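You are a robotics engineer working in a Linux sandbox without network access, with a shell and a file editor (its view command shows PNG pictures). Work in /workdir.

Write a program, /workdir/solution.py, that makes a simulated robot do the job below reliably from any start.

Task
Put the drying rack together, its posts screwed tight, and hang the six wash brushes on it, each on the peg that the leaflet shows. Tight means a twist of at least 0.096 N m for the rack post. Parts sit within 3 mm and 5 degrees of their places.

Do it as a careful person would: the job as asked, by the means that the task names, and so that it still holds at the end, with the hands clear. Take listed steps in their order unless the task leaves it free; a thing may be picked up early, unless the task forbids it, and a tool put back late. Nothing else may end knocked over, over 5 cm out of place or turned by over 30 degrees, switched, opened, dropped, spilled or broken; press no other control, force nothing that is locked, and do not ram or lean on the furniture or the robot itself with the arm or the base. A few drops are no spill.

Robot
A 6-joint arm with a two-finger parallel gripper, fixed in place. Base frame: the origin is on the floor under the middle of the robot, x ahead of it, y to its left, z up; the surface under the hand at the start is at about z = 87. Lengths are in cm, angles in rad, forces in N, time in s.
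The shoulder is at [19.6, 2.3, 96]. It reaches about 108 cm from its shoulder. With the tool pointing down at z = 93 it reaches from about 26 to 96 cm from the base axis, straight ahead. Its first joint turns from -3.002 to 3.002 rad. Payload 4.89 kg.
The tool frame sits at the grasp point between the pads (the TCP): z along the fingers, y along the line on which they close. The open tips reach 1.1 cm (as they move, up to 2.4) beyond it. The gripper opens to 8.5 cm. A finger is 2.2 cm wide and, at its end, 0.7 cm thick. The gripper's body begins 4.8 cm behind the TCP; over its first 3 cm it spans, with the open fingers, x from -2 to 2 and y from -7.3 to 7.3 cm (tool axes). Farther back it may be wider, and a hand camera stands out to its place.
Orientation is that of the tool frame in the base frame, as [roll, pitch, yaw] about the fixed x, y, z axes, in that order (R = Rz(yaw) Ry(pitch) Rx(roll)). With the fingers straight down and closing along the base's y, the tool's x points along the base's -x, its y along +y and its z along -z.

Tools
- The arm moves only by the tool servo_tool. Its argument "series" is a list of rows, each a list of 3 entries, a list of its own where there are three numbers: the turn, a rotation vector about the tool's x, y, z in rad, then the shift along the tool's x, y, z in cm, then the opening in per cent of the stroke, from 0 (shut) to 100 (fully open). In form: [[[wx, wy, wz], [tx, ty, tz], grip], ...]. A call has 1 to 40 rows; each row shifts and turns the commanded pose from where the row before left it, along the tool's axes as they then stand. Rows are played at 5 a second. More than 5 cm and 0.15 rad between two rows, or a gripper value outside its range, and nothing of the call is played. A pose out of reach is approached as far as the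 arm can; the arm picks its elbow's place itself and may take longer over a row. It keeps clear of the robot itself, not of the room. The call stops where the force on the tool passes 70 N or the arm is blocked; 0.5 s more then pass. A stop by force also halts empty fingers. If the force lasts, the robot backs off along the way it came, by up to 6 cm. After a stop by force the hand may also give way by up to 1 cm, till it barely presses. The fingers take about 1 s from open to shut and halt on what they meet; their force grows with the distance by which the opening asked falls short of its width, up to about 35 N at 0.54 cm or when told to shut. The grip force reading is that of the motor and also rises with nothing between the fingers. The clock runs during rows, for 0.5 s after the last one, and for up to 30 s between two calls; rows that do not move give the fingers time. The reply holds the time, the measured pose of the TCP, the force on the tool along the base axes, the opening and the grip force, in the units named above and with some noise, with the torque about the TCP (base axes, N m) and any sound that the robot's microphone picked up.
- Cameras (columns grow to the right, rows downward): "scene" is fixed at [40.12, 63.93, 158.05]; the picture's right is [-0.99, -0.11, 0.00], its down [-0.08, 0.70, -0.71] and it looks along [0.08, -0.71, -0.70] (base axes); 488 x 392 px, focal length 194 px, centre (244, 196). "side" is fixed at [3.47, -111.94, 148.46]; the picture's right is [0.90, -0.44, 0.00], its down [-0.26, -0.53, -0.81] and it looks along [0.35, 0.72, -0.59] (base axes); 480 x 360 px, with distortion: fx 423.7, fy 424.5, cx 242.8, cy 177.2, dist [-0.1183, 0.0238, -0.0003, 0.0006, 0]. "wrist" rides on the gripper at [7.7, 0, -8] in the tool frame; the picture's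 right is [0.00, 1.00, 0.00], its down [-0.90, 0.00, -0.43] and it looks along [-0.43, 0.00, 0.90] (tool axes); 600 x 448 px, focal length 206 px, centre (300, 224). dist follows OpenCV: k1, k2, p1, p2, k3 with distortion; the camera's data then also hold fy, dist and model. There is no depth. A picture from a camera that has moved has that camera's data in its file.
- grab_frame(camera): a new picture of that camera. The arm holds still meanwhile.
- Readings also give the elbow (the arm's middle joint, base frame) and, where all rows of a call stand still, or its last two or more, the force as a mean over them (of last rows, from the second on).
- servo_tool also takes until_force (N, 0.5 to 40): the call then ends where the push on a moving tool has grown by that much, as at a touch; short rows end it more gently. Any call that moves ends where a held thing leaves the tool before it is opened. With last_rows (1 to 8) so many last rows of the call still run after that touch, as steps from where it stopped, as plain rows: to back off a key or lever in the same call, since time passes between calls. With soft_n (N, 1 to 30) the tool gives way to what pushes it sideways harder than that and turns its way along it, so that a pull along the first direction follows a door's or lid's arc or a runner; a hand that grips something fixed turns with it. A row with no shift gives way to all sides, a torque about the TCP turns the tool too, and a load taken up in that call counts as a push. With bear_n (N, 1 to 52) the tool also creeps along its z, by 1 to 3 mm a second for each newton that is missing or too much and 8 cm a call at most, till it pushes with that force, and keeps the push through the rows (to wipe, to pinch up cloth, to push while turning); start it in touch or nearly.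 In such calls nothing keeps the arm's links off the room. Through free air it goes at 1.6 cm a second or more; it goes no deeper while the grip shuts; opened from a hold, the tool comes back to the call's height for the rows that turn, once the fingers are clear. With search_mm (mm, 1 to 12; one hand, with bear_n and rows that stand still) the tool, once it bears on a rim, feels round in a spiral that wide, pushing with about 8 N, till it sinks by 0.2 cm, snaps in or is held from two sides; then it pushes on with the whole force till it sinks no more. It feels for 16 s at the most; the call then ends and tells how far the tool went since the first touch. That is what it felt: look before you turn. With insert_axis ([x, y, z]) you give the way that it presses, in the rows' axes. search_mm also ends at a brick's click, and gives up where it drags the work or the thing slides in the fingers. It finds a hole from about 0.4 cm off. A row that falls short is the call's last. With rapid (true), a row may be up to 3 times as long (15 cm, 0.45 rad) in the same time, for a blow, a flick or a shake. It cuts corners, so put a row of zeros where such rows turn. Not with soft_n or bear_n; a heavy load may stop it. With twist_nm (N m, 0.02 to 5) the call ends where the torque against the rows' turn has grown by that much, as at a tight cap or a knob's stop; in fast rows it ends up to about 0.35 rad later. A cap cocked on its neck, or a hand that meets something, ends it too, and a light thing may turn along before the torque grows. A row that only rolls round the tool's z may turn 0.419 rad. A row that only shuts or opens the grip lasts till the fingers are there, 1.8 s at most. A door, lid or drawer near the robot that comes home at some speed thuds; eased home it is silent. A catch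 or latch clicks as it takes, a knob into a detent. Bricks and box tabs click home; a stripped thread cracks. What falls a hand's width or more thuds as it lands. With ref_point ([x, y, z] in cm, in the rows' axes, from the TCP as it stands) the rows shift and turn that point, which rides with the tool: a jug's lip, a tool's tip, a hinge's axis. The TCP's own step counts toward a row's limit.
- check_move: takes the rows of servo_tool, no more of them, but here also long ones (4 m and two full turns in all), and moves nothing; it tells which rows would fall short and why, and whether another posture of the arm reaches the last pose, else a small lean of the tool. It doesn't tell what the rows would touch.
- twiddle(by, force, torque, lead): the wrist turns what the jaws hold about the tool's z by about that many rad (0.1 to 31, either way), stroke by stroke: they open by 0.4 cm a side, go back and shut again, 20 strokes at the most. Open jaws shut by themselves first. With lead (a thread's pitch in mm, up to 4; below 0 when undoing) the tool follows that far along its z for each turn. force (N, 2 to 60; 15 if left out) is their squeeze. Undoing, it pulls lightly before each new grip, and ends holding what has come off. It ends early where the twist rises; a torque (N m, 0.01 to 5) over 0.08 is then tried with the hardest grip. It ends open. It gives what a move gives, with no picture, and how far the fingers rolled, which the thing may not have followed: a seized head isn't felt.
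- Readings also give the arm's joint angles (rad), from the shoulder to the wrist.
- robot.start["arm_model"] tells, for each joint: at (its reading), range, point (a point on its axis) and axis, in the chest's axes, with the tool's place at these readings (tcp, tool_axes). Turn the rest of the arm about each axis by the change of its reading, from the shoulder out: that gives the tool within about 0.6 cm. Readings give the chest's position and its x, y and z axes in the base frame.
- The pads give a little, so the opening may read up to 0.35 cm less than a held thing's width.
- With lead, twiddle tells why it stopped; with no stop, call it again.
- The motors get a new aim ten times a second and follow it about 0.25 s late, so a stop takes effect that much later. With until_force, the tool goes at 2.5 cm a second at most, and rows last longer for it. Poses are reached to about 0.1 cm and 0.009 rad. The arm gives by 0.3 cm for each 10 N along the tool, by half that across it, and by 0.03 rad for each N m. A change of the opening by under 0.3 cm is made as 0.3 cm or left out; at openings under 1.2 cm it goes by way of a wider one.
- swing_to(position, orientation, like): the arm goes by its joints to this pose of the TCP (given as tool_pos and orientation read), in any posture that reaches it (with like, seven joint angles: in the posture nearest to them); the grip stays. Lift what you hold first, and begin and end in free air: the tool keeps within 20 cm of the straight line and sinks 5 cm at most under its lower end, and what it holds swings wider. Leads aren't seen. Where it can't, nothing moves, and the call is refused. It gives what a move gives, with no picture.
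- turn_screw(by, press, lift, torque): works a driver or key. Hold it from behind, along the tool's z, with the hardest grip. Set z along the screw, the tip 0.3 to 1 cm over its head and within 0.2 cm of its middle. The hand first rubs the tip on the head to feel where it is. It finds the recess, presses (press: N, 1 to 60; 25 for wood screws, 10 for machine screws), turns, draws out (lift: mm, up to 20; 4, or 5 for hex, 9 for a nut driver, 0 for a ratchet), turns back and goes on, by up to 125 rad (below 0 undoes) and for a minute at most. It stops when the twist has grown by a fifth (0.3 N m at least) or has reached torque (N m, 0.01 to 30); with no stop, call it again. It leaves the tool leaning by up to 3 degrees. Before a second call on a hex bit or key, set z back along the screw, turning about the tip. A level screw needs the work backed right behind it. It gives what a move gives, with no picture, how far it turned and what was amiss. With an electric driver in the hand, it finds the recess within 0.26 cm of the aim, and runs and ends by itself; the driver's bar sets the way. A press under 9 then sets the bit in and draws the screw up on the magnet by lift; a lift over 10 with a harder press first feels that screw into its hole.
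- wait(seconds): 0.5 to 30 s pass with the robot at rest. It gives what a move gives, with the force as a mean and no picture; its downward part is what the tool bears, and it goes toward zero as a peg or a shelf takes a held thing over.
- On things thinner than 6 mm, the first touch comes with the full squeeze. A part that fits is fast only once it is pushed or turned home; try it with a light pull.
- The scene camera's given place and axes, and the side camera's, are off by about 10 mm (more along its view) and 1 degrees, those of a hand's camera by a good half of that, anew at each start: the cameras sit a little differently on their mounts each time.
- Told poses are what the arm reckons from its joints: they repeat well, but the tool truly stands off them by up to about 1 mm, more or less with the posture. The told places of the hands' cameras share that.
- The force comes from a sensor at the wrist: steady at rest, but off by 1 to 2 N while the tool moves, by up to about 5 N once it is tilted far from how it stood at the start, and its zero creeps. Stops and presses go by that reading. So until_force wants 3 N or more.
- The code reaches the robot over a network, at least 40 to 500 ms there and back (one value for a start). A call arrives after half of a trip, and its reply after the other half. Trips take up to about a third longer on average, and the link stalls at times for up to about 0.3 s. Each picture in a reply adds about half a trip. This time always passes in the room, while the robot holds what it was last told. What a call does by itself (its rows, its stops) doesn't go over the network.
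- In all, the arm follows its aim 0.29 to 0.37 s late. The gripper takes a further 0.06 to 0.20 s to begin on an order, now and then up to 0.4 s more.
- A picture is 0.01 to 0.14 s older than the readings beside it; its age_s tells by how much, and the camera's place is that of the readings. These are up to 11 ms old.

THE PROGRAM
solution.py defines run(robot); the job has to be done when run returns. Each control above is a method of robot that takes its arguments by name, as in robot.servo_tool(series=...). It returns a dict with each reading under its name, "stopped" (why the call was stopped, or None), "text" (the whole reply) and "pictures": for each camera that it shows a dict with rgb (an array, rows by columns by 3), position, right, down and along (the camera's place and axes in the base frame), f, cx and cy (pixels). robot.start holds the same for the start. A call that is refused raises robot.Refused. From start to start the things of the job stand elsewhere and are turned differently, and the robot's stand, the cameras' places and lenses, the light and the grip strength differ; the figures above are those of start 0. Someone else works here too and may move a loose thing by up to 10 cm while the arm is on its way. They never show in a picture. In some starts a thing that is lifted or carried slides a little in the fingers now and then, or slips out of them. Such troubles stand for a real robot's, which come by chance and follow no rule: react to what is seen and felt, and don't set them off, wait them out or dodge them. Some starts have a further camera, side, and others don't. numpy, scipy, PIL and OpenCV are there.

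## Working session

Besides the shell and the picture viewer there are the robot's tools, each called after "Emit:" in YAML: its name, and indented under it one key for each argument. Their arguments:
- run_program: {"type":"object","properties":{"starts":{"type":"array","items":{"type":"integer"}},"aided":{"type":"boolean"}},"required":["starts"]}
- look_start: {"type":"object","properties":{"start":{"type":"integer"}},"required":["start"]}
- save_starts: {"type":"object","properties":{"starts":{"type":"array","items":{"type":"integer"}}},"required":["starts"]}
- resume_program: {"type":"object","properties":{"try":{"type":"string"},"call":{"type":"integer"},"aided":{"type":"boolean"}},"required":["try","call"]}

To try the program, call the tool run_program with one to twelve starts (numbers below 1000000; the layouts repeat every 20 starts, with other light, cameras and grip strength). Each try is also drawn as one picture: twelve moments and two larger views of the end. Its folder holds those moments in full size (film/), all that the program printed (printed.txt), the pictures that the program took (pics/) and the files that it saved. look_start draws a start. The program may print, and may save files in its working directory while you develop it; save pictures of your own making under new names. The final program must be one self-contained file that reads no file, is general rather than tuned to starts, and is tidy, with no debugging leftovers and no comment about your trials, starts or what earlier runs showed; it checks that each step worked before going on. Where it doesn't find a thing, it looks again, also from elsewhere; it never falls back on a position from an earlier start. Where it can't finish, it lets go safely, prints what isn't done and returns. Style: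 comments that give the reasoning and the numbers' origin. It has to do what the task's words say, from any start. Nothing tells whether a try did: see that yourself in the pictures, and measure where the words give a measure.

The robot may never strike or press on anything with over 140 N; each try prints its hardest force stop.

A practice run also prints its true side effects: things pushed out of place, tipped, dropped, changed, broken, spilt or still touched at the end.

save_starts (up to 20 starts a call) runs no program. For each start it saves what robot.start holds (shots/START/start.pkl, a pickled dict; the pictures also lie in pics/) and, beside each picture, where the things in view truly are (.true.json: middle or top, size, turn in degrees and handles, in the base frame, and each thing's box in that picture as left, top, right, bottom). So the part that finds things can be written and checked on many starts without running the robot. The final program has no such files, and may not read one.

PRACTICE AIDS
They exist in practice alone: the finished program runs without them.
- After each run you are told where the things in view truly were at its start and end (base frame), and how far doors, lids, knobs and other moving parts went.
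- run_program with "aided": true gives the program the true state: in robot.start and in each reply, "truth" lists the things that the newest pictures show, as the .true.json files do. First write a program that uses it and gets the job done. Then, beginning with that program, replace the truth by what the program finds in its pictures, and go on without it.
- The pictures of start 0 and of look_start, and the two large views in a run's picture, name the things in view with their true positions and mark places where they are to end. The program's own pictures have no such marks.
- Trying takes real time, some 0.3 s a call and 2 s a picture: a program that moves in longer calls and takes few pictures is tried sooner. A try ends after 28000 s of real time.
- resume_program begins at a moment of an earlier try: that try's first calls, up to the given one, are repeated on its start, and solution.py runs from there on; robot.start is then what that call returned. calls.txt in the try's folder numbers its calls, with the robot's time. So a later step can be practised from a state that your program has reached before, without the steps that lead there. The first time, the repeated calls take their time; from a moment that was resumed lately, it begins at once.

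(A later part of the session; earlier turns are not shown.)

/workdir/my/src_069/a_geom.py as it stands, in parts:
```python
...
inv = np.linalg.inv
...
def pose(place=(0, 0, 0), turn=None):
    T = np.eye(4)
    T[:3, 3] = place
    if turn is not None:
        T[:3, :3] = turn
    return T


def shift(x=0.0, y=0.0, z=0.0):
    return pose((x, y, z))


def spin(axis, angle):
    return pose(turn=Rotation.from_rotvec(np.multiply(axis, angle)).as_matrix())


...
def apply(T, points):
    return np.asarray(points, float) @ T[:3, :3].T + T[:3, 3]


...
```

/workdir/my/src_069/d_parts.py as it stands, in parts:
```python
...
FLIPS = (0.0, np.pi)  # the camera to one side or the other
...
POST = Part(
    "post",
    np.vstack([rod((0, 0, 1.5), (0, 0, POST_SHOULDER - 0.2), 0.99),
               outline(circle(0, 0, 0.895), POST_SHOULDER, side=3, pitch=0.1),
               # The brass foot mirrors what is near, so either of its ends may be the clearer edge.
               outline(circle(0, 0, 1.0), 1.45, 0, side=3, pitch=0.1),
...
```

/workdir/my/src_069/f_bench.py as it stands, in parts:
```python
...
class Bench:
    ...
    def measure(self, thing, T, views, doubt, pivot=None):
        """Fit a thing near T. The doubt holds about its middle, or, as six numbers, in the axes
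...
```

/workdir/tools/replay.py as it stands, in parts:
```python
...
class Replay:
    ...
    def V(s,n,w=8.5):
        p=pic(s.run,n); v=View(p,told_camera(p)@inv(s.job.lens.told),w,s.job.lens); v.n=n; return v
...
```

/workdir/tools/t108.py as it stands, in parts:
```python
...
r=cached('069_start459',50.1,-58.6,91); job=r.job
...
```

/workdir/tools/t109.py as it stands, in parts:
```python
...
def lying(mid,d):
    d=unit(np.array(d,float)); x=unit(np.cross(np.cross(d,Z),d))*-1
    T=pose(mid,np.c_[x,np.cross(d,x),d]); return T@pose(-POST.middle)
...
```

```bash
cd /workdir && cat src/d_parts.py; cat tools/t108.py tools/t109.py tools/replay.py
```

```text
# ---------------------------------------------------------------------------------------------
# The parts. Sizes were measured in close pictures of them, in cm.
# ---------------------------------------------------------------------------------------------
WHITE = np.array([0.3, -0.15, 0.16])  # its tone, less that of the table


class Part:
    """What a kind of thing looks like, the boxes that it fills, and how it may be held.

    `paint` are points on its plain faces and `tint` is their tone less the table's. `rests` are
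    the ways in which it lies on the table, the best first. `even` says that half a turn about z
    leaves it the same. `grain` is the step, in cm, of a search for it.
    """

    def __init__(self, name, edges, boxes, paint, tint, grips=(), rests=(np.eye(4),), even=False, grain=0.25):
        self.name, self.edges, self.boxes = name, Edges(edges), boxes
        self.paint, self.tint = np.array(paint, float), np.array(tint)
        self.grips, self.rests, self.even, self.grain = grips, rests, even, grain
        self.middle = (np.min(boxes, axis=(0, 1)) + np.max(boxes, axis=(0, 1))) / 2
        self.size = np.ptp(boxes, axis=(0, 1))

    def likeness(self, tones):
        """Shade changes brightness by a half, and glare takes a tone a good part of the way to white."""
        spread = np.r_[0.5, np.full(2, 0.07 + 0.25 * norm(self.tint[1:]))]
        tints = (self.tint, self.tint + 0.3 * (WHITE - self.tint))
        return np.exp(-0.5 * np.minimum(*((((tones - tint) / spread) ** 2).sum(-1) for tint in tints)))

    def astray(self, A, B):
        """How far the part at pose A is from filling its place at pose B."""
        return norm(apply(A, self.paint)[:, None] - apply(B, self.paint), axis=2).min(1).max()

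    def blocks(self, T):
        return [block(low, high, T) for low, high in self.boxes]


class Grip:
    """The tool's pose T in a part's axes, with the widths that go with it.

    In `frame` the fingers close along y, lean about y and reach down to the point `low`. They
    come open by `opening` from `clear` cm away, and then are told the width `shut`. A `rough`
    grip may roll the part as it shuts, so it only serves to lay that part down properly.
    """

    def __init__(self, low, width, opening, lean=0.0, flip=0.0, shut=0.0, clear=5.0, frame=np.eye(4), rough=False):
        tips = shift(*low) @ shift(z=1.1 * abs(np.sin(lean)))
        self.place = apply(frame, low)
        self.T = frame @ tips @ spin(Y, lean) @ spin(Z, flip) @ DOWN @ shift(z=-tip_reach(width))
        self.width, self.opening, self.shut, self.clear, self.rough = width, opening, shut, clear, rough


FLIPS = (0.0, np.pi)  # the camera to one side or the other
LEANS = (0.0, 0.35, -0.35)  # leaning gains 7 cm of reach
ROUND = np.radians([0, 30, -30, 60, -60, 90, -90, 120, -120, 150, -150, 180])

# Base: origin under its middle, x to the right as seen from the front, y toward the studs. It
# is wider than the gripper opens, so it is held by the wall between its recesses, as near to its
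# middle as the fingers fit; once the dishes are in, their end walls are pinched with it.
BASE_TOP, STUD_TOP, RECESS_FLOOR = 2.0, 3.2, 1.3
STUDS = ((-7.6, 2.4), (7.6, 2.4))
RECESSES = ((-5.8, -1.7), (5.8, -1.7))
BASE = Part(
    "base",
    np.vstack([prism(oblong(24.4, 9.8, 0.62), 0.4, BASE_TOP, pitch=0.3)]  # it stands on feet
              + [outline(oblong(11.16, 4.14, 0, x, y)[::-1], BASE_TOP, side=0.8, pitch=0.3) for x, y in RECESSES]
              + [rod((x, y, BASE_TOP + 0.1), (x, y, STUD_TOP - 0.2), 0.22, pitch=0.1) for x, y in STUDS]),
    [((-12.2, -4.9, 0), (12.2, 4.9, BASE_TOP))]
    + [((x - 0.25, y - 0.25, BASE_TOP), (x + 0.25, y + 0.25, STUD_TOP)) for x, y in STUDS],
    box(np.linspace(-11, 11, 23), (1.0, 1.6, 3.2, 4.2, -4.3), (BASE_TOP,)), (-0.6, -0.17, 0.21),
    [Grip((-0.97, 0, RECESS_FLOOR + 0.12), 0.44, 2.5, flip=flip, clear=4.0, frame=spin(Z, np.pi / 2))
     for flip in FLIPS],
    grain=0.4)
FILLED_BASE_GRIPS = [Grip((-1.7, 0, RECESS_FLOOR + 0.5), 0.9, 2.8, lean, flip, clear=4.0, frame=spin(Z, np.pi / 2))
                     for lean in (0, 0.2, -0.2) for flip in FLIPS]

# Dish: origin under its middle, x along it. It is held across its width, or, where the fingers
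# don't fit round it, by one of its walls. The tips stay above the recess, which is 0.7 cm deep.
DISH_TOP = 1.7
DISH = Part(
    "dish",
    np.vstack([outline(oblong(11.0, 4.0, 0.5), DISH_TOP, side=1.4), outline(oblong(10.9, 3.9, 0.5), 0.05, -1, side=1.4),
               outline(oblong(10.5, 3.5, 0.28)[::-1], DISH_TOP, side=1.4)]),
    [((-5.5, -2, 0), (5.5, 2, DISH_TOP))],
    box(np.linspace(-4.5, 4.5, 13), (-1, 0, 1), (1.0,)), (0.3, -0.16, 0.18),
    [Grip((x, 0, 0.9), 4.0, 5.4, lean, flip, shut=3.6) for x in (0, 2.5, -2.5) for lean in LEANS for flip in FLIPS]
    + [Grip((0, y, 0.9), 0.25, 1.6, lean, flip, frame=spin(Z, k * np.pi / 2))
       for k, y in ((0, 1.87), (2, 1.87), (1, 5.37), (3, 5.37)) for lean in (0, 0.2, -0.2) for flip in FLIPS],
    [np.eye(4), shift(z=2.0) @ spin(X, np.pi / 2)], even=True, grain=0.2)

# Post: origin in the middle of its foot, z up to the brass pin. Standing, it is taken from above,
# as deep as its pin allows; lying, it is taken from the side, with the camera toward its foot.
POST_SHOULDER, POST_TOP = 16.8, 18.8
POST = Part(
    "post",
    np.vstack([rod((0, 0, 1.5), (0, 0, POST_SHOULDER - 0.2), 0.99),
               outline(circle(0, 0, 0.895), POST_SHOULDER, side=3, pitch=0.1),
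               # The brass foot mirrors what is near, so either of its ends may be the clearer edge.
               outline(circle(0, 0, 1.0), 1.45, 0, side=3, pitch=0.1),
               outline(circle(0, 0, 0.98), 0, -1, side=3, pitch=0.1),
               rod((0, 0, POST_SHOULDER + 0.2), (0, 0, POST_TOP - 0.4), 0.38, pitch=0.1),
               outline(circle(0, 0, 0.26), POST_TOP, side=1, pitch=0.1)]),
    [((-0.95, -0.95, 0), (0.95, 0.95, POST_SHOULDER)), ((-0.38, -0.38, POST_SHOULDER), (0.38, 0.38, POST_TOP))],
    box((0,), (0,), np.linspace(1, 16, 31)), (-0.2, 0.07, -0.15),
    [Grip((0, 0, POST_SHOULDER - 4.2), 2.0, 3.6, flip=flip, clear=7.2) for flip in ROUND]
    + [Grip((x, 0, -0.8), 2.0, 3.0, lean, flip, frame=spin(Y, -np.pi / 2))
       for flip in FLIPS[::-1] for x in (12, 9, 15, 6, 3) for lean in (0.35, 0.6, 0.1, -0.5)],
    [shift(z=1.0) @ spin(Y, np.pi / 2)])

# Holder: a slab with two pins, on which the posts stand at first.
HOLDER_TOP = 1.2
HOLDER = Part(
    "holder", prism(oblong(12.0, 5.6), 0, HOLDER_TOP),
    [((-6, -2.8, 0), (6, 2.8, HOLDER_TOP)), ((-3.5, -0.3, 0), (3.5, 0.3, 2.3))],
    box(np.linspace(-5.3, 5.3, 11), (-2, 2), (HOLDER_TOP,)), (-0.85, 0.155, -0.1), even=True, grain=0.3)

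# Rail: origin under the middle of the bar, x along it, the pegs pointing to -y. A finger fits
# between two pegs.
RAIL_TOP, RAIL_HALF, PEG_HEIGHT, PEG_LENGTH = 1.6, 1.2, 0.8, 3.1
PEGS = [(k - 2.5) * 3.8 for k in range(6)]
PEG = np.vstack([rod((0, 0, 0.3), (0, 0, 2.5), 0.19), rod((0, 0, 2.75), (0, 0, 3.07), 0.29, 0.12, pitch=0.1),
                 outline(circle(0, 0, 0.29), 2.73, side=0.5, pitch=0.12)])
RAIL = Part(
    "rail",
    np.vstack([prism(oblong(23.0, 2 * RAIL_HALF), 0.02, RAIL_TOP)]
              + [outline(circle(x, 0, 0.46), RAIL_TOP, pitch=0.1) for x, _ in STUDS]
              + [moved(shift(x, -RAIL_HALF, PEG_HEIGHT) @ spin(X, np.pi / 2), PEG) for x in PEGS]),
    [((-11.5, -RAIL_HALF, 0), (11.5, RAIL_HALF, RAIL_TOP))]
    + [((x - 0.2, -RAIL_HALF - PEG_LENGTH, 0.6), (x + 0.2, -RAIL_HALF, 1.0)) for x in PEGS],
    box(np.linspace(-6, 6, 13), (-0.6, 0, 0.6), (RAIL_TOP,)), (0.14, 0.01, -0.06),
    [Grip((x, 0, 0.28), 2.4, 4.0, lean, flip) for x in (0, 3.8, -3.8) for lean in (0, 0.25, -0.25) for flip in FLIPS],
    [np.eye(4), shift(z=RAIL_HALF) @ spin(X, -np.pi / 2)])

# Brush: origin in the middle of its eye, x from the bristles to the eye, z through the flat side.
# At first the brushes lie across the two bars of a rest.
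BRUSH_HALF, EYE_RADIUS, ON_REST = 0.33, 0.51, 1.55
REST_BARS = [((x - 0.5, -2.2, -ON_REST), (x + 0.5, 2.2, -0.35)) for x in (-1.15, -9.65)]


def brush(colour, width, length, tint):
    end, half = 0.94 - length, width / 2
    root, ferrule = end + 2.78, end + 4.62
    flank = np.array([(ferrule, half - 0.03), (ferrule + 0.55, half - 0.03), (ferrule + 2.05, 0.63),
                      (-4.5, 0.685), (-2.05, 0.59), (-0.52, 0.72)])
    handle = np.vstack([flank * (1, -1), arc(0, 0, 0.87, -2.2, 2.2)[1:-1], flank[::-1]])
    bristles = [(root, half - 0.04), (end, half - 0.06), (end, 0.06 - half), (root, 0.04 - half)]
    edges = [prism(handle, -BRUSH_HALF, BRUSH_HALF, closed=False, pitch=0.15),
             prism(circle(0, 0, EYE_RADIUS)[::-1], -BRUSH_HALF, BRUSH_HALF, pitch=0.08),
             outline(bristles, 0.1, closed=False)]
    for turn in (np.eye(4), spin(X, np.pi)):  # the ferrule's ends on each face and flank, and the handle's end
        edges += [moved(turn, outline([(x, -half), (x, half)], 0.31, closed=False)) for x in (root, ferrule)]
        edges += [moved(turn @ spin(X, np.pi / 2), outline([(x, -0.27), (x, 0.27)], y, closed=False, pitch=0.1))
                  for x, y in ((root, half), (ferrule, half), (0.87, 0))]
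    boxes = [((ferrule + 1.3, -0.7, -BRUSH_HALF), (0.9, 0.7, BRUSH_HALF)),
             ((end, -half, -BRUSH_HALF), (ferrule + 1.3, half, BRUSH_HALF))]
    # The handle's belly is gripped with a lean: hanging it, the hand then points a little down,
    # which keeps the wrist off its straight, singular posture. On the table the tips go less deep.
    grips = [Grip((x, 0, low), 1.37, 2.7, lean)
             for x in (-4.5, -3.0) for low in (-0.88, -0.2) for lean in (0.35, 0.5, 0.2, 0.65)]
    grips += [Grip((x, 0, -0.2), 1.37, 2.7, lean, flip)
              for x in (-4.5, -2.2) for lean in (0, -0.35, 0.35) for flip in FLIPS]
    paint = box(np.linspace(ferrule + 0.5, -1, 20), (-0.25, 0.25), (0,))
    return Part(colour + " brush", np.vstack(edges), boxes, paint, tint, grips,
                [shift(z=BRUSH_HALF), shift(z=1.0) @ spin(X, np.pi / 2)])


# In the order in which the leaflet shows them on the pegs, from left to right: widest first.
BRUSHES = [brush("red", 3.4, 15.1, (-0.75, 1.05, 0.02)), brush("yellow", 3.0, 14.7, (-0.42, 0.04, -1.4)),
           brush("green", 2.6, 14.3, (-0.6, -0.78, -0.26)), brush("blue", 2.2, 13.9, (-0.58, -0.67, 0.78)),
           brush("white", 1.8, 13.5, (0.3, -0.14, 0.14)), brush("black", 1.4, 13.1, (-1.15, -0.11, 0.16))]

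# Seats in the base's axes.
DISH_SEATS = [shift(x, y, RECESS_FLOOR) for x, y in RECESSES]
POST_SEATS = [shift(x, y, BASE_TOP) for x, y in STUDS]
RAIL_SEAT = shift(0, STUDS[0][1], BASE_TOP + POST_SHOULDER)
# Seats in the rail's axes: eye up, flat side to the front, and half way along the peg, as in the
# leaflet. The brushes' weight tips the rail, which swings them back a little: hence the 0.12 cm.
BRUSH_SEATS = [pose((x, -RAIL_HALF - PEG_LENGTH / 2 - 0.12, PEG_HEIGHT), np.c_[Z, -X, -Y]) for x in PEGS]
EYE_PLAY = 0.3  # cm by which a brush's eye hangs below the middle of its peg
RAIL_PLAY = 0.09  # rad by which its holes let the rail tip over the front of the posts' shoulders
SHOULDER_FRONT = shift(y=-0.9)  # in the rail's axes


def tipped_seat(angle):
    return RAIL_SEAT @ SHOULDER_FRONT @ spin(X, angle) @ inv(SHOULDER_FRONT)
from replay import *
r=cached('069_start459',50.1,-58.6,91); job=r.job
job.settle(job.base,level(49.6,-58.6,86.97,np.radians(-89)))
for th,seat in zip((*job.dishes,job.posts[1]),(*DISH_SEATS,POST_SEATS[1])): th.seat=seat; th.lost=False
job.regard_host(job.base,[r.V(236,3.6),r.V(238,3.6)]); job.settle(job.base,job.base.T)
post=job.posts[0]
if __name__=='__main__':
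  rests=[raised(rest,z) for rest in POST.rests for z in (0,1.3)]+[None]
  for ns in ((167,169),(180,182,185)):
    views=[r.V(n,3.6) for n in ns]
    fits=job.spot(post,views,np.r_[48,-50,86.97],22,rests,(0.6,0.8,0.1,0.05))
    for f in fits[:8]: print(ns,'s%.2f l%.2f n%d'%(f.support,f.likeness,f.count),apply(f.T,POST.middle),f.T[:3,2])
from t108 import *
def lying(mid,d):
    d=unit(np.array(d,float)); x=unit(np.cross(np.cross(d,Z),d))*-1
    T=pose(mid,np.c_[x,np.cross(d,x),d]); return T@pose(-POST.middle)
if __name__=='__main__':
  ims=[]
  for ns in ((172,174),(187,189),(193,)):
    views=[r.V(n,3.6 if n<190 else 3.0) for n in ns]
    for sgn in (-1,1):
      for along in (-1,0,1):
        d=np.array([0.19,0.98,0.0])
        T=lying(np.array([47.0,-52.3,90.9])+along*d,sgn*d)
        f=job.measure(post,T,views,(0.5,0.8,0.2,0.05)); f=job.measure(post,f.T,views,(0.2,0.2,0.05,0.02))
        print(ns,sgn,along,'s%.2f l%.2f n%d hits %.0f'%(f.support,f.likeness,f.count,f.hits),apply(f.T,POST.middle),f.T[:3,2])
        if along==0 and ns!=(172,174): ims+=[show(job,v,[(post,f.T)],k=3,pad=15) for v in views]
  tile(ims,'/workdir/my/p459.png',W=1500)
from t101 import *
class Replay:
    """Rebuild the calibration of a clean run from its pictures."""
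    def __init__(s,run,x,y,yaw,last=27):
        s.run=run; s.job=job=job_for(int(run.split('start')[1]))
        p=pic(run,0); j=open('/workdir/runs/%s/pics/000_wrist.json'%run)
        s.numbers=sorted(int(f.split('/')[-1][:3]) for f in glob.glob('/workdir/runs/%s/pics/*_wrist.png'%run))
        T0=level(x,y,86.97,np.radians(yaw)); job.set_desk(T0)
        views=[s.V(n) for n in s.numbers if 6<n<=last]
        k=[(v,job.sight_base(v,job.base.middle,16)) for v in views]; k=[p for p in k if p[1].merit>.55]
        T,_=calibrate(job.lens,T0,k); job.settle(job.base,T); job.lens.doubt_px=4
        k=job.sight_again(views,.2); T,n=calibrate(job.lens,raised(T,86.97-T[2,3]),k,.01); job.set_desk(T); s.T=T
        print(run,'agree',n,len(k),'mount',step_between(job.lens.told,job.lens.mount),T[:3,3],np.degrees(heading(T)).round(1))
    def V(s,n,w=8.5):
        p=pic(s.run,n); v=View(p,told_camera(p)@inv(s.job.lens.told),w,s.job.lens); v.n=n; return v
def cached(run,*a,**k):
    import os
    f='/workdir/my/cal_%s.pkl'%run
    if not os.path.exists(f):
        r=Replay(run,*a,**k); pickle.dump((r.job.lens.mount,r.T),open(f,'wb')); return r
    r=Replay.__new__(Replay); r.run=run; r.job=job_for(int(run.split('start')[1]))
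    r.job.lens.mount,r.T=pickle.load(open(f,'rb')); r.job.lens.doubt_px=4; r.job.set_desk(r.T); return r
```

```bash
cd /workdir && sed -n 1,392p src/c_vision.py
```

```text
# ---------------------------------------------------------------------------------------------
# Seeing: the parts' edges are fitted to pictures of the wrist camera.
# ---------------------------------------------------------------------------------------------
def tone(rgb):
    """Brightness, redness and blueness as logarithms, so that light and cast only add to them."""
    logs = np.log(np.maximum(rgb, 0) + 8.0)
    return np.stack([logs.mean(-1), logs[..., 0] - logs[..., 1], logs[..., 2] - logs[..., 1]], -1)


def sharpened(rgb):
    """The picture with the lens's blur taken out, so that its edges score alike in any camera.

    Smoothed by s pixels, an edge that is blurred by b slopes as 1 / hypot(b, s). So two
    smoothings of the strongest edges tell b, and a Wiener filter undoes it.
    """
    fine, coarse = (gaussian_gradient_magnitude(rgb.mean(2), s) for s in (0.8, 2.0))
    ridge = (coarse == maximum_filter(coarse, (1, 5))) | (coarse == maximum_filter(coarse, (5, 1)))
    strong = ridge & (coarse >= np.percentile(coarse[ridge], 90))
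    ratio = max(np.median(fine[strong] / (coarse[strong] + 1e-6)) ** 2, 1.1)
    blur_squared = np.clip((2.0 ** 2 - ratio * 0.8 ** 2) / (ratio - 1), 0, 1.2)
    waves = (2 * np.pi * np.fft.fftfreq(15)) ** 2
    passed = np.exp(-0.5 * blur_squared * (waves[:, None] + waves))
    kernel = np.fft.fftshift(np.fft.ifft2(1.015 * passed / (passed ** 2 + 0.015)).real)
    return np.clip(cv2.filter2D(rgb, -1, kernel, borderType=cv2.BORDER_REPLICATE), 0, 255)


class View:
    """One picture of the wrist camera, with where the hand was and how wide it stood."""

    def __init__(self, picture, hand, width, lens):
        rgb = np.asarray(picture["rgb"])
        self.f = float(picture["f"])
        self.centre = np.array([picture["cx"], picture["cy"]], float) - 0.5  # pixel middles
        if picture.get("dist") is not None:
            fy = picture.get("fy", self.f)
            given = np.array([[self.f, 0, self.centre[0]], [0, fy, self.centre[1]], [0, 0, 1]])
            square = np.array([[self.f, 0, self.centre[0]], [0, self.f, self.centre[1]], [0, 0, 1]])
            rgb = cv2.undistort(rgb, given, np.asarray(picture["dist"], float), None, square)
        self.rgb = sharpened(rgb.astype(np.float32))
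        self.hand, self.width = hand, width
        self.lens, self.screens, self._masks = lens, [], {}
        tones = tone(self.rgb[::4, ::4]).reshape(-1, 3)
        # Light wood is about 1.2 times as red, and 0.7 times as blue, as it is green.
        wooden = (tones[:, 0] > np.log(70)) & (np.abs(tones[:, 1:] - (0.25, -0.38)) < (0.17, 0.2)).all(1)
        self.wood = np.median(tones[wooden] if wooden.mean() > 0.02 else tones, axis=0)

    @property
    def camera(self):
        return self.hand @ self.lens.mount

    def pixels(self, points):
        q = apply(inv(self.camera), points)
        return self.f * q[..., :2] / np.maximum(q[..., 2:], 0.3) + self.centre

    def sample(self, uv, image=None):
        uv = np.clip(uv, -1e4, 1e4).astype(np.float32)
        return cv2.remap(self.rgb if image is None else image, uv[..., 0], uv[..., 1],
                         cv2.INTER_LINEAR, borderMode=cv2.BORDER_CONSTANT)

    def free(self):
        """Where the picture shows the room and not the gripper or its own border."""
        key = (self.lens.mount.tobytes(), self.lens.doubt_px)
        if key not in self._masks:
            mask = np.zeros(self.rgb.shape[:2], np.uint8)
            for corners in gripper_blocks(self.width):
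                uv = np.clip(self.pixels(apply(self.hand, corners)), -4000, 4000)
                cv2.fillConvexPoly(mask, cv2.convexHull(np.round(uv).astype(np.int32)), 1)
            grow = 2 * self.lens.doubt_px + 1
            mask = cv2.dilate(mask, np.ones((grow, grow), np.uint8))
            mask[:3] = mask[-3:] = mask[:, :3] = mask[:, -3:] = 1
            self._masks.clear()
            self._masks[key] = 1 - mask
        return self._masks[key]

    def behind(self, blocks):
        """The same view, in which these boxes hide what lies behind them."""
        view = copy.copy(self)
        view.screens = blocks
        return view

    def shows(self, points):
        shown = (apply(inv(self.camera), points)[..., 2] > 1.0) & (self.colours(points, self.free()) > 0)
        if self.screens:
            into = inv(np.array([middle for middle, _ in self.screens]))
            # A point right beside a box's outline would be drawn onto that outline.
            half = np.array([half for _, half in self.screens])[:, None] + 0.12
            eye = (into @ self.camera[:, 3])[:, None, :3]
            ray = (points - self.camera[:3, 3]) @ into[:, :3, :3].transpose(0, 2, 1) + 1e-9
            cuts = np.array([(-half - eye) / ray, (half - eye) / ray])
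            enter, leave = cuts.min(0).max(-1), cuts.max(0).min(-1)
            shown &= ~((enter < leave) & (enter < 1) & (leave > 0)).any(0)
        return shown

    def colours(self, points, image=None):
        uv = self.pixels(points)
        return self.sample(uv, image) if uv.ndim == 3 else self.sample(uv[None], image)[0]


class Lens:
    """The wrist camera's place on the hand: as told at first, then as calibrated."""

    def __init__(self, mount):
        self.told = self.mount = mount
        self.doubt_px = 22  # 1 cm at the fingers' distance, until the camera is calibrated


def told_camera(picture):
    axes = np.array([picture["right"], picture["down"], picture["along"]], float).T
    return pose(picture["position"], Rotation.from_matrix(axes).as_matrix())


def box(xs, ys, zs):
    return np.array(list(itertools.product(xs, ys, zs)), float)


def tip_reach(width):
    """How far the finger tips stand beyond the TCP: they swing on 5.7 cm links."""
    return -3.25 + np.sqrt(5.65 ** 2 - min(max(width / 2 - 0.6, -0.6), 3.7) ** 2)


def gripper_blocks(width):
    """Convex blocks, in the tool's axes, that cover what the camera sees of the gripper."""
    half, tip = width / 2, tip_reach(width)
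    blocks = [np.vstack([box((-1.9, 1.9), (-1.7, 1.7), (-5.2,)), box((-2.0, 2.6), (-3.2, 3.2), (-6.3,)),
                         box((-2.0, 3.7), (-3.7, 3.7), (-9.0,))])]
    for side in (1, -1):
        flip = np.array([1, side, 1])
        pad = box((-1.1, 1.1), (half, half + 0.75), (tip - 3.8, tip))
        back = np.vstack([box((-0.8, 0.8), (half + 0.5, half + 1.25), (tip - 0.8,)),
                          box((-1.3, 1.3), (half + 0.3, half + 2.2), (tip - 3.8,))])
        knuckle = box((-1.5, 1.5), (half + 0.1, half + 3.0), (tip - 5.2, tip - 3.7))
        links = np.vstack([box((-1.9, 1.9), (half + 0.1, half + 3.0), (tip - 4.9,)),
                           box((-1.9, 1.9), (0.6, 7.0), (-8.5,))])
        blocks += [block * flip for block in (pad, back, knuckle, links)]
    return blocks


class Edges:
    """Points along a part's edges, in its own axes.

    Each has its place, the edge's direction, and the outward normals of the two faces that meet
    there. The second normal is as long as its face is wide. A point with a radius lies on the
    axis of a round piece and stands for that piece's outline, whichever way it is seen.
    """

    def __init__(self, *tables):
        self.table = np.vstack(tables)
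        self.place, self.way, self.top, self.side = (self.table[:, i:i + 3] for i in (0, 3, 6, 9))
        self.radius = self.table[:, 12]

    def where(self, keep):
        return Edges(self.table[keep])


def outline(corners, z, up=1, side=0.0, closed=True, pitch=0.2):
    """Edge points of a counter-clockwise outline on a face at height z that looks up or down."""
    corners = np.asarray(corners, float)
    if closed:
        corners = np.vstack([corners, corners[:1]])
    run = np.r_[0, np.cumsum(norm(np.diff(corners, axis=0), axis=1))]
    count = max(int(round(run[-1] / pitch)), 1)
    at = (np.arange(count) + 0.5) * run[-1] / count
    piece = np.searchsorted(run, at) - 1
    way = unit(corners[piece + 1] - corners[piece])
    table = np.zeros((count, 13))
    table[:, :2] = corners[piece] + way * (at - run[piece])[:, None]
    table[:, 2], table[:, 3:5], table[:, 8] = z, way, up
    table[:, 9], table[:, 10] = way[:, 1] * side, -way[:, 0] * side
    return table


def prism(corners, low, high, **options):
    return np.vstack([outline(corners, high, 1, high - low, **options),
                      outline(corners, low, -1, high - low, **options)])


def rod(start, end, radius, end_radius=None, pitch=0.2):
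    start, end = np.asarray(start, float), np.asarray(end, float)
    count = max(int(round(norm(end - start) / pitch)), 1)
    at = (np.arange(count) + 0.5) / count
    table = np.zeros((count, 13))
    table[:, :3] = start + at[:, None] * (end - start)
    table[:, 3:6] = unit(end - start)
    table[:, 12] = radius + at * ((radius if end_radius is None else end_radius) - radius)
    other = table.copy()
    other[:, 12] *= -1
    return np.vstack([table, other])


def moved(T, table):
    out = table.copy()
    out[:, :3] = apply(T, table[:, :3])
    for i in (3, 6, 9):
        out[:, i:i + 3] = table[:, i:i + 3] @ T[:3, :3].T
    return out


def arc(x, y, radius, start=0.0, end=2 * np.pi, count=24):
    angles = np.linspace(start, end, count + 1)
    return np.c_[x + radius * np.cos(angles), y + radius * np.sin(angles)]


def circle(x, y, radius):
    return arc(x, y, radius)[:-1]


def oblong(length, width, radius=0.0, x=0.0, y=0.0):
    return np.vstack([arc(x + i * (length / 2 - radius), y + j * (width / 2 - radius), radius,
                          k * np.pi / 2, (k + 1) * np.pi / 2, 6 if radius else 0)
                      for k, (i, j) in enumerate(((1, 1), (-1, 1), (-1, -1), (1, -1)))])


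PROFILE_STEP = 0.5  # pixels between samples across an edge


class Trace:
    """A part's visible edges as one view would show them, and the contrast found across them."""

    def __init__(self, edges, T, view, reach):
        eye = apply(inv(T), view.camera[:3, 3])
        sight = eye - edges.place
        distance = norm(sight, axis=1)
        across = np.cross(edges.way, unit(sight))
        slant = norm(across, axis=1)
        ratio = np.clip(edges.radius / np.maximum(distance * slant, 1e-6), -1, 1)
        toward = np.cross(unit(across), edges.way)
        points = edges.place + edges.radius[:, None] * (
            unit(across) * np.sqrt(1 - ratio ** 2)[:, None] + toward * ratio[:, None])
        top_seen = (sight * edges.top).sum(1) > 0.1 * distance
        side_px = view.f * (sight * edges.side).sum(1) / distance ** 2
        # Two edges under 2 px apart blur into one, which lies on neither of them.
        crease = np.where(top_seen, (side_px < 0.4) | (side_px > 2.0), side_px > 2.0)
        seen = np.where(edges.radius != 0, slant > 0.25, crease & (slant > 0.1))
        self.seen = seen & view.shows(apply(T, points))
        self.count = int(self.seen.sum())
        if not self.count:
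            return
        points, way = points[self.seen], edges.way[self.seen]
        self.uv = view.pixels(apply(T, points))
        along = unit(view.pixels(apply(T, points + 0.01 * way)) - self.uv)
        self.normal = np.c_[along[:, 1], -along[:, 0]]

        # Pixels across the edge for each step of the part.
        to_camera = inv(view.camera) @ T
        q = apply(to_camera, points)
        slope = view.f / q[:, 2:] * np.c_[self.normal, -(self.normal * q[:, :2]).sum(1) / q[:, 2]]
        slope = slope @ to_camera[:3, :3]
        self.by_part = np.c_[slope, np.cross(points, slope)]

        self.half = int(np.ceil(reach / PROFILE_STEP)) + 2
        offsets = np.arange(-self.half, self.half + 1) * PROFILE_STEP
        line = self.uv[:, None] + offsets[None, :, None] * self.normal[:, None]
        colour = sum(view.sample(line + k * along[:, None]) for k in (-1, 0, 1)) / 3
        change = gaussian_filter1d(colour, 1.2, axis=1, order=1, mode="nearest") / PROFILE_STEP
        # Shadows change brightness alone, so a change of hue counts for more.
        grey = change.mean(2, keepdims=True)
        self.slope = norm(grey + 2.0 * (change - grey), axis=2) / np.sqrt(3)
        light = gaussian_filter1d(colour.mean(2), 5.0, axis=1, mode="nearest")
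        contrast = self.slope / (light + 25.0)
        usable = view.sample(line, view.free()) > 0
        self.strength = usable * contrast ** 2 / (contrast ** 2 + 0.03 ** 2)
        self.peak = np.zeros_like(usable)
        self.peak[:, 1:-1] = ((self.slope[:, 1:-1] >= self.slope[:, :-2])
                              & (self.slope[:, 1:-1] > self.slope[:, 2:]))

    def nearest(self, spread):
        """For each point the offset in pixels of the likeliest edge, and that edge's strength."""
        offsets = np.arange(-self.half, self.half + 1) * PROFILE_STEP
        merit = self.peak * self.strength * np.sqrt(self.slope) * np.exp(-0.5 * (offsets / spread) ** 2)
        best = np.clip(merit.argmax(1), 1, len(offsets) - 2)
        rows = np.arange(self.count)
        before, at, after = (self.slope[rows, best + k] for k in (-1, 0, 1))
        fine = np.clip(0.5 * (before - after) / np.minimum(before - 2 * at + after, -1e-6), -1, 1)
        return offsets[best] + fine * PROFILE_STEP, self.strength[rows, best] * self.peak[rows, best]

    def merit(self, steps, blur):
        """How much edge the points would lie on after each of these steps of the part."""
        ridge = maximum_filter1d(self.peak * self.strength, 1 + 2 * int(blur / PROFILE_STEP / 2), axis=1)
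        ridge = gaussian_filter1d(ridge, max(blur / PROFILE_STEP / 2, 1.0), axis=1)
        index = np.rint(steps @ self.by_part.T / PROFILE_STEP).astype(int) + self.half
        return ridge[np.arange(self.count), np.clip(index, 0, 2 * self.half)].sum(1)


def traces(pairs, T, reach):
    found = (Trace(edges, T, view, reach) for edges, view in pairs)
    return [trace for trace in found if trace.count]


def weights(offset, strength, spread):
    return strength / (1 + (offset / (0.5 * spread)) ** 2) ** 2


class Fit:
    """A part's pose, the share of its edges that is found there, and how many points were in view and found."""

    def __init__(self, T, support=0.0, count=0, hits=0.0):
        self.T, self.support, self.count, self.hits = T, support, count, hits
        self.sureness = np.zeros((6, 6))  # the inverse covariance of a step from T
        self.likeness = 1.0  # how well the colour agrees

    @property
    def score(self):
        return self.support * min(self.count / 60, 1)

    @property
    def good(self):
        """A thing is still there if its edges are: they score 0.5 to 0.9, and grain, shadows or
        other things under 0.45."""
        return self.score > 0.47

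    @property
    def merit(self):
        """In a search the colour counts as well."""
        return self.score * min(self.likeness / 0.55, 1)


def fit(pairs, T, doubt):
    """Fit a part to pairs of edges and a view. `doubt` is how far off T may be, in each of its six freedoms."""
    doubt = np.asarray(doubt, float)
    start, random = T, np.random.default_rng(0)
    # A random search, narrowing round its best tries, gets past the neighbouring edges that
    # would trap a descent.
    for scale in (1.0, 0.3):
        probe = traces(pairs, T, 1.0)
        if not probe:
            return Fit(start)
        swing = np.percentile(np.concatenate([norm(t.by_part * doubt, axis=1) for t in probe]), 80) * scale
        if swing < 0.5:
            break
        found, steps = traces(pairs, T, min(2 * swing + 2, 60)), np.zeros((1, 6))
        for width in (1.0, 0.4, 0.2, 0.1):
            tries = np.repeat(steps, 1200 // len(steps), axis=0)
            steps = np.vstack([steps, tries + random.uniform(-1, 1, tries.shape) * doubt * scale * width])
            steps = np.clip(steps, -1.2 * doubt * scale, 1.2 * doubt * scale)
            merit = sum(t.merit(steps, 0.25 * swing * width) for t in found)
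            steps = steps[np.argsort(1.5 * ((steps / np.maximum(doubt, 1e-6)) ** 2).sum(1) - merit)[:40]]
        T = T @ nudge(steps[0])
    for spread in (1.5, 1.0, 1.0, 0.7, 0.7):
        stiff = np.diag(1 / np.maximum(doubt, 1e-5) ** 2)
        normal, right = stiff.copy(), -stiff @ step_between(start, T)
        for trace in traces(pairs, T, 3.0):
            offset, strength = trace.nearest(spread)
            w = weights(offset, strength, spread) / 0.5 ** 2
            normal += trace.by_part.T @ (trace.by_part * w[:, None])
            right += trace.by_part.T @ (w * offset)
        T = T @ nudge(np.linalg.solve(normal, right))
    found = rate(pairs, T)
    found.sureness = normal - stiff
    return found


def rate(pairs, T):
    """A long part that has moved along itself still matches its long edges. So the share of all
    edges that are found is averaged with that of the edges across the worst direction."""
    found = traces(pairs, T, 3.0)
    if not found:
        return Fit(T)
    offset, strength = (np.concatenate(column) for column in zip(*(trace.nearest(0.7) for trace in found)))
    hit = strength * np.exp(-0.5 * (offset / 0.6) ** 2)
    across, few = unit(np.vstack([trace.by_part[:, :3] for trace in found])), 4 * np.eye(3)
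    worst = eigh(across.T * hit @ across + few * hit.mean(), across.T @ across + few)[0][0]
    return Fit(T, (hit.mean() + worst) / 2, len(hit), hit.sum())


def calibrate(lens, T, sightings, height_doubt=10.0):
    """Find the camera's true place on the hand from sightings, pairs of a view and a fit, of a
    thing that lies level near T. With the right mount they all tell of the same pose.

    Returns that pose and the number of sightings that agree with it.
    """
    # The arm's own errors, 0.04 cm and 0.002 rad, bound what one view can tell.
    floor = np.diag(np.repeat([0.04, 0.002], 3) ** 2)
    roots = [np.linalg.cholesky(inv(inv(found.sureness + 1e-3 * np.eye(6)) + floor)).T for _, found in sightings]
    seen = [(view.hand, inv(view.camera) @ found.T, root) for (view, found), root in zip(sightings, roots)]

    def placed(p):
        return shift(*p[6:9]) @ T @ spin(Z, p[9])

    def misfit(p):
        mount = lens.mount @ nudge(p[:6])
        # The told place is good to about 0.8 cm and 0.012 rad.
        told = np.r_[step_between(lens.told, mount) / np.repeat([0.8, 0.012], 3), p[8] / height_doubt]
        return np.concatenate([told] + [root @ step_between(sighted, inv(hand @ mount) @ placed(p))
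                                        for hand, sighted, root in seen])

    p = least_squares(misfit, np.zeros(10), x_scale="jac").x
    p = least_squares(misfit, p, x_scale="jac", loss="cauchy", f_scale=2.0).x
    agreeing = int((norm(misfit(p)[7:].reshape(-1, 6), axis=1) < 6).sum())
    lens.mount = lens.mount @ nudge(p[:6])
    return placed(p), agreeing
```

```bash
cd /workdir && grep -l -i "post" runs/*/printed.txt | while read f; do n=$(grep -i -c "post:.*\(slipped\|taken from above\|left the tool\|made out\|another way\)" $f); [ "$n" -gt 0 ] && echo "$f $n"; done; cat runs/069_start459/printed.txt; cat tools/t101.py | head -40; cat tools/log.py
```

```text
runs/019_start0/printed.txt 6
runs/036_start304/printed.txt 2
runs/049_start330/printed.txt 1
runs/049_start331/printed.txt 1
runs/057_start359/printed.txt 1
runs/069_start459/printed.txt 2
turn the base: it slipped out of the fingers
left post: it slipped out of the fingers
left post: the post stopped 1.9 cm over its seat
left post: the post stands on its stud, and has to be taken from above
left post: the post is nowhere to be seen
left post: the post is nowhere to be seen
left post: the post is nowhere to be seen
Not in place: post, rail, red brush, yellow brush, green brush, blue brush, white brush, black brush.
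from log import *
import json,re
from PIL import Image
np.set_printoptions(precision=3,suppress=True,linewidth=200)
def pic(run,n):
    f=glob.glob('/workdir/runs/%s*/pics/%03d_wrist.png'%(run,n))[0]
    j=json.load(open(f[:-4]+'.json')); j['rgb']=np.array(Image.open(f).convert('RGB')); return j
def job_for(start):
    job=Job(Fake(pickle.load(open('/workdir/shots/%d/start.pkl'%(start%20),'rb'))))
    job.lens=Lens(inv(job.arm.T)@told_camera(job.robot.start['pictures']['wrist'])); return job
def view_for(job,p): return View(p,told_camera(p)@inv(job.lens.told),8.5,job.lens)
if __name__=='__main__':
  for run,start,n,c in (('065_start411',411,5,(78.8,-24.4)),('065_start387',387,10,(49.3,-67.3))):
    job=job_for(start); view=view_for(job,pic(run,n))
    f=job.sight_base(view,np.r_[c,87],20); T=job.on_table(f.T)
    print(run,'merit',round(f.merit,2),f.T[:3,3],np.degrees(heading(T)).round(),'wood',view.wood)
    patch = box(np.linspace(-12, 12, 25), np.linspace(-20, -7, 14), (0,))
    for D in (T,T@spin(Z,np.pi)):
        pl=apply(D,patch); t=tone(view.colours(pl))[view.shows(pl)]
        print('  desk yaw',np.degrees(heading(D)).round(),'n',len(t),'woodiness',np.sum(norm((t-view.wood)[:,1:],axis=1)<.07)/max(len(t),20),'median tone',np.median(t,0),'foot in desk',apply(inv(D),job.arm.chain.foot))
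from dev import *
L=load('a_geom','b_arm','c_vision','c_search','d_parts','e_room','f_bench','g_job'); globals().update(L)
class Fake:
    def __init__(s,start): s.start=start
def open_log(run,start=None):
    import re
    run=glob.glob('/workdir/runs/%s*'%run)[0]
    G=pickle.load(open(run+'/log.pkl','rb'))
    n=int(re.search(r'start(\d+)',run).group(1))%20
    job=Job(Fake(pickle.load(open('/workdir/shots/%d/start.pkl'%n,'rb'))))
    job.lens=Lens(G[0]['told']); job.G=G
    if int(run.split('/')[-1][:3])<=18:
        D=shift(z=-.05)
        for g in G:
            g['desk']=D@g['desk']; st=[]
            for k,(T,lost,seat) in enumerate(g['state']):
                if T is not None and seat is None and k!=g['held']: T=D@T
                if seat is not None: seat=shift(z=-.05 if k>=6 else .05)@seat
                st.append((T,lost,seat))
            g['state']=st
    return job
def view_of(job,n):
    g=job.G[n]
    v=View(dict(rgb=cv2.imdecode(g['jpg'],1),f=g['f'],cx=g['centre'][0]+.5,cy=g['centre'][1]+.5),g['hand'],g['width'],job.lens); v.n=n; v.truth=g['truth']
    return v
def restore(job,n):
    g=job.G[n]
    job.lens.mount=g['mount']; job.lens.doubt_px=g['doubt_px']; job.desk=g['desk']; job.fixtures=list(g['fixtures'])
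    for t,(T,lost,seat) in zip(job.things,g['state']): t.T,t.lost,t.seat=T,lost,seat
    job.held=job.things[g['held']] if g['held'] is not None else None; job.hold=g['hold']
    if g['grip']:
        job.grip=Grip((0,0,0),1,1); vars(job.grip).update(g['grip'])
    job.arm.T=g['hand'].copy(); job.arm.aim=g['hand'].copy(); job.arm.width=g['width']
    return view_of(job,n)
def show(job,v,things,**k):
    return draw(L,v.behind([]),[],**k) if not things else _show(job,v,things,**k)
def _show(job,view,things,k=3,pad=20,label=None,gamma=1,crop=True):
    im=cv2.resize(np.clip(255*(view.rgb[:,:,::-1]/255)**gamma,0,255).astype(np.uint8),None,fx=k,fy=k,interpolation=cv2.INTER_CUBIC); allp=[]
    for th in things:
        th,T=th if isinstance(th,tuple) else (th,th.T)
        v=view.behind(job.blocks(th,*[o for o in job.things if o.lost]))
        t=Trace(th.part.edges,T,v,3)
        if not t.count: continue
        o,s=t.nearest(0.7); allp.append(t.uv)
        for p,oo,ss in zip(t.uv,o,s):
            cv2.circle(im,tuple(np.rint(((p+0.5)*k-0.5)*8).astype(int)),7,(0,255,0) if abs(oo)<0.6 and ss>0.3 else (255,0,255),-1,cv2.LINE_AA,3)
    if crop and allp:
        p=np.vstack(allp); a=np.maximum(p.min(0)-pad,0).astype(int)*k; b=(p.max(0)+pad).astype(int)*k
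        im=im[a[1]:b[1],a[0]:b[0]].copy()
    cv2.putText(im,label or 'v%d'%view.n,(5,18),0,.55,(0,255,255),2)
    return im
```

```bash
cd /workdir && for r in 036_start304 049_start330 049_start331 057_start359; do echo == $r; ls runs/$r | tr '\n' ' '; echo; grep -i "post" runs/$r/printed.txt | head -20; done; grep -l -i "post" runs/*/printed.txt | xargs grep -i -H "post: " | grep -v "^runs/0[01]" | awk -F: '{print $1": "$3}' | sort | uniq -c | sort -k2 | head -60
```

```text
== 036_start304
calls.txt film film.png log.pkl pics printed.txt solution.py 
== right post #0 cpu 0
      fit post v[0, 1] s0.68 l0.85 n416 step [ 0.351  0.136  0.006  0.013 -0.015  0.001] mid [ 31.397 -53.879  87.821]
      fit post v[0, 1] s0.68 l0.85 n416 step [ 0.395  0.142 -0.002  0.014 -0.018  0.008] mid [ 31.399 -53.87   87.811]
      fit post v[0, 1, 2, 3] s0.67 l0.88 n834 step [-0.338 -0.145  0.001 -0.013  0.015 -0.003] mid [ 31.375 -53.873  88.02 ]
      fit post v[2, 3] s0.66 l0.90 n417 step [-0.03   0.001 -0.005  0.     0.002 -0.002] mid [ 31.376 -53.868  88.033]
      fit post v[2, 3] s0.66 l0.90 n417 step [ 0.007  0.002  0.001  0.    -0.    -0.   ] mid [ 31.375 -53.869  88.026]
      fit post v[0, 1] s0.67 l0.84 n417 step [-0.    -0.016  0.012  0.002  0.     0.   ] mid [ 31.338 -53.877  88.026]
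      fit post v[0, 1] s0.85 l0.89 n165 step [ 0.061  0.03   0.     0.     0.    -0.   ] mid [ 50.217 -23.704  97.598]
  self.know(post)
right post: the fingers can't get at the post as it lay
      fit post v[4, 5] s0.33 l0.61 n407 step [ 0.15  -0.141  0.029  0.016 -0.037  0.001] mid [ 31.087 -53.854  88.223]
      fit post v[4, 5] s0.74 l0.85 n524 step [-0.034  1.573  0.033 -0.002  0.017  0.   ] mid [ 32.949 -54.1    87.898]
      fit post v[4, 5, 6, 7] s0.62 l0.88 n1051 step [ 0.005  0.124  0.007  0.008 -0.002  0.003] mid [ 32.995 -54.113  87.915]
      fit post v[6, 7] s0.60 l0.89 n527 step [-0.005 -0.012  0.009 -0.003 -0.013 -0.   ] mid [ 33.01  -54.125  88.04 ]
      fit post v[6, 7] s0.59 l0.89 n527 step [-0.01   0.003  0.     0.     0.     0.   ] mid [ 33.011 -54.126  88.05 ]
      fit post v[4, 5] s0.71 l0.86 n525 step [-0.    -0.134 -0.012 -0.005  0.    -0.   ] mid [ 32.923 -54.102  88.05 ]
      fit post v[4, 5] s0.86 l0.89 n161 step [ 0.061  0.035  0.     0.     0.    -0.001] mid [ 50.216 -23.699  97.598]
right post: the fingers can't get at the post as it lay
      fit post v[8, 9] s0.22 l0.60 n520 step [ 0.341 -0.564 -0.107 -0.003  0.019 -0.001] mid [ 32.489 -53.948  87.526]
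      fit post v[8, 9] s0.74 l0.88 n524 step [ 0.198  1.44  -0.028 -0.002  0.012  0.006] mid [ 34.458 -54.286  87.743]
== 049_start330
calls.txt film film.png pics printed.txt solution.py 
left post: the post stands on its stud, and has to be taken from above
== 049_start331
calls.txt film film.png pics printed.txt solution.py 
left post: the post stopped 1.2 cm over its seat
left post: the post stands on its stud, and has to be taken from above
== 057_start359
calls.txt film film.png pics printed.txt solution.py 
left post: it slipped out of the fingers
     32 runs/033_start304/printed.txt:  no clear way leads to [ 50. -66. 106.]
      4 runs/033_start304/printed.txt:  there is no room to lay the post down
      2 runs/034_start304/printed.txt:  TEST DROP row 15 at [-5.5  2.6 14.4]
     18 runs/034_start304/printed.txt:  the fingers can't get at the post
      2 runs/035_start304/printed.txt:  TEST DROP row 15 at [ 5.1 -1.9 16.9]
     18 runs/035_start304/printed.txt:  the fingers can't get at the post as it lay
      4 runs/036_start304/printed.txt:  the fingers can't get at the post as it lay
      2 runs/036_start304/printed.txt:  the post stands on its stud, and has to be taken from above
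      2 runs/036_start304/printed.txt:  the post stopped 1.2 cm over its seat
      2 runs/036_start304/printed.txt:  the post stopped 1.4 cm over its seat
      8 runs/040_start317/printed.txt:  the fingers can't get at the post as it lay
      4 runs/040_start317/printed.txt:  the post is nowhere to be seen
      1 runs/041_start329/printed.txt:  the post stopped 1.1 cm over its seat
      1 runs/049_start330/printed.txt:  the post stands on its stud, and has to be taken from above
      1 runs/049_start331/printed.txt:  the post stands on its stud, and has to be taken from above
      1 runs/049_start331/printed.txt:  the post stopped 1.2 cm over its seat
      1 runs/056_start348/printed.txt:  the post stopped 1.1 cm over its seat
      1 runs/056_start349/printed.txt:  the post stopped 1.3 cm over its seat
      1 runs/057_start359/printed.txt:  it slipped out of the fingers
      1 runs/065_start439/printed.txt:  the post stopped 1.3 cm over its seat
      1 runs/069_start452/printed.txt:  the post stopped 1.2 cm over its seat
      1 runs/069_start459/printed.txt:  it slipped out of the fingers
      3 runs/069_start459/printed.txt:  the post is nowhere to be seen
      1 runs/069_start459/printed.txt:  the post stands on its stud, and has to be taken from above
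      1 runs/069_start459/printed.txt:  the post stopped 1.9 cm over its seat
```

```bash
cd /workdir/tools && cat > t110.py <<'EOF'
from t108 import *
from t109 import lying
import time
def scan(job,post,T0,views,step=0.5,far=2.0):
    middle=pose(POST.middle); out=[]
    for turn in FLIPS:
        row=[]
        for along in np.arange(-far,far+.01,step):
            T=T0@middle@shift(z=along)@spin(X,turn)@inv(middle)
            f=job.measure(post,T,views,(0.2,0.2,0.05,0.02))
            row.append('%.2f@%+.1f'%(f.score,(apply(f.T,POST.middle)-apply(T0,POST.middle))@T0[:3,2]))
        print('  turn',round(turn,1),' '.join(row))
if __name__=='__main__':
  for ns in ((172,174),(187,189),(193,),(167,169)):
    views=[r.V(n,3.6 if n<190 else 3.0) for n in ns]
    d=np.array([0.19,0.98,0.0])
    T=lying(np.array([47.0,-52.3,90.9]),d)
    f=job.measure(post,T,views,(0.5,0.8,0.2,0.05)); f=job.measure(post,f.T,views,(0.2,0.2,0.05,0.02))
    print(ns,'s%.2f n%d'%(f.score,f.count),apply(f.T,POST.middle),f.T[:3,2]); t=time.time()
    scan(job,post,f.T,views); print(time.time()-t)
EOF
python t110.py
```

```text
(172, 174) s0.34 n533 [ 46.724 -52.036  90.983] [0.202 0.979 0.002]
  turn 0.0 0.31@-2.0 0.29@-1.7 0.31@-0.7 0.34@-0.4 0.34@+0.0 0.35@+0.5 0.57@+1.3 0.57@+1.3 0.36@+1.9
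  turn 3.1 0.31@-2.1 0.31@-1.6 0.51@-0.7 0.51@-0.7 0.38@+0.2 0.66@+0.6 0.58@+0.7 0.38@+1.5 0.51@+2.1
1.9989385604858398
(187, 189) s0.34 n571 [ 46.747 -51.995  90.931] [0.201 0.98  0.005]
  turn 0.0 0.30@-2.1 0.30@-1.4 0.34@-0.9 0.35@-0.5 0.34@-0.0 0.36@+0.4 0.50@+1.2 0.50@+1.2 0.36@+1.9
  turn 3.1 0.33@-2.0 0.35@-1.6 0.51@-0.8 0.51@-0.8 0.39@-0.1 0.69@+0.6 0.38@+1.1 0.37@+1.6 0.48@+2.0
1.878197431564331
(193,) s0.34 n269 [ 46.673 -52.138  90.952] [0.2   0.977 0.073]
  turn 0.0 0.34@-1.9 0.32@-1.3 0.30@-1.1 0.40@-0.5 0.35@-0.0 0.35@+0.4 0.63@+1.3 0.63@+1.3 0.37@+2.1
  turn 3.1 0.34@-2.0 0.31@-1.5 0.44@-0.7 0.43@-0.7 0.39@-0.0 0.62@+0.6 0.46@+0.7 0.40@+1.4 0.44@+2.1
0.950671911239624
(167, 169) s0.37 n575 [ 46.667 -52.431  90.974] [ 0.207  0.978 -0.02 ]
  turn 0.0 0.32@-1.9 0.32@-1.8 0.33@-1.0 0.36@-0.6 0.37@+0.0 0.36@+0.4 0.41@+1.0 0.62@+1.6 0.62@+1.6
  turn 3.1 0.35@-2.2 0.34@-1.6 0.38@-1.2 0.51@-0.3 0.51@-0.3 0.41@+0.3 0.74@+1.0 0.46@+1.2 0.38@+2.1
2.0082755088806152
```

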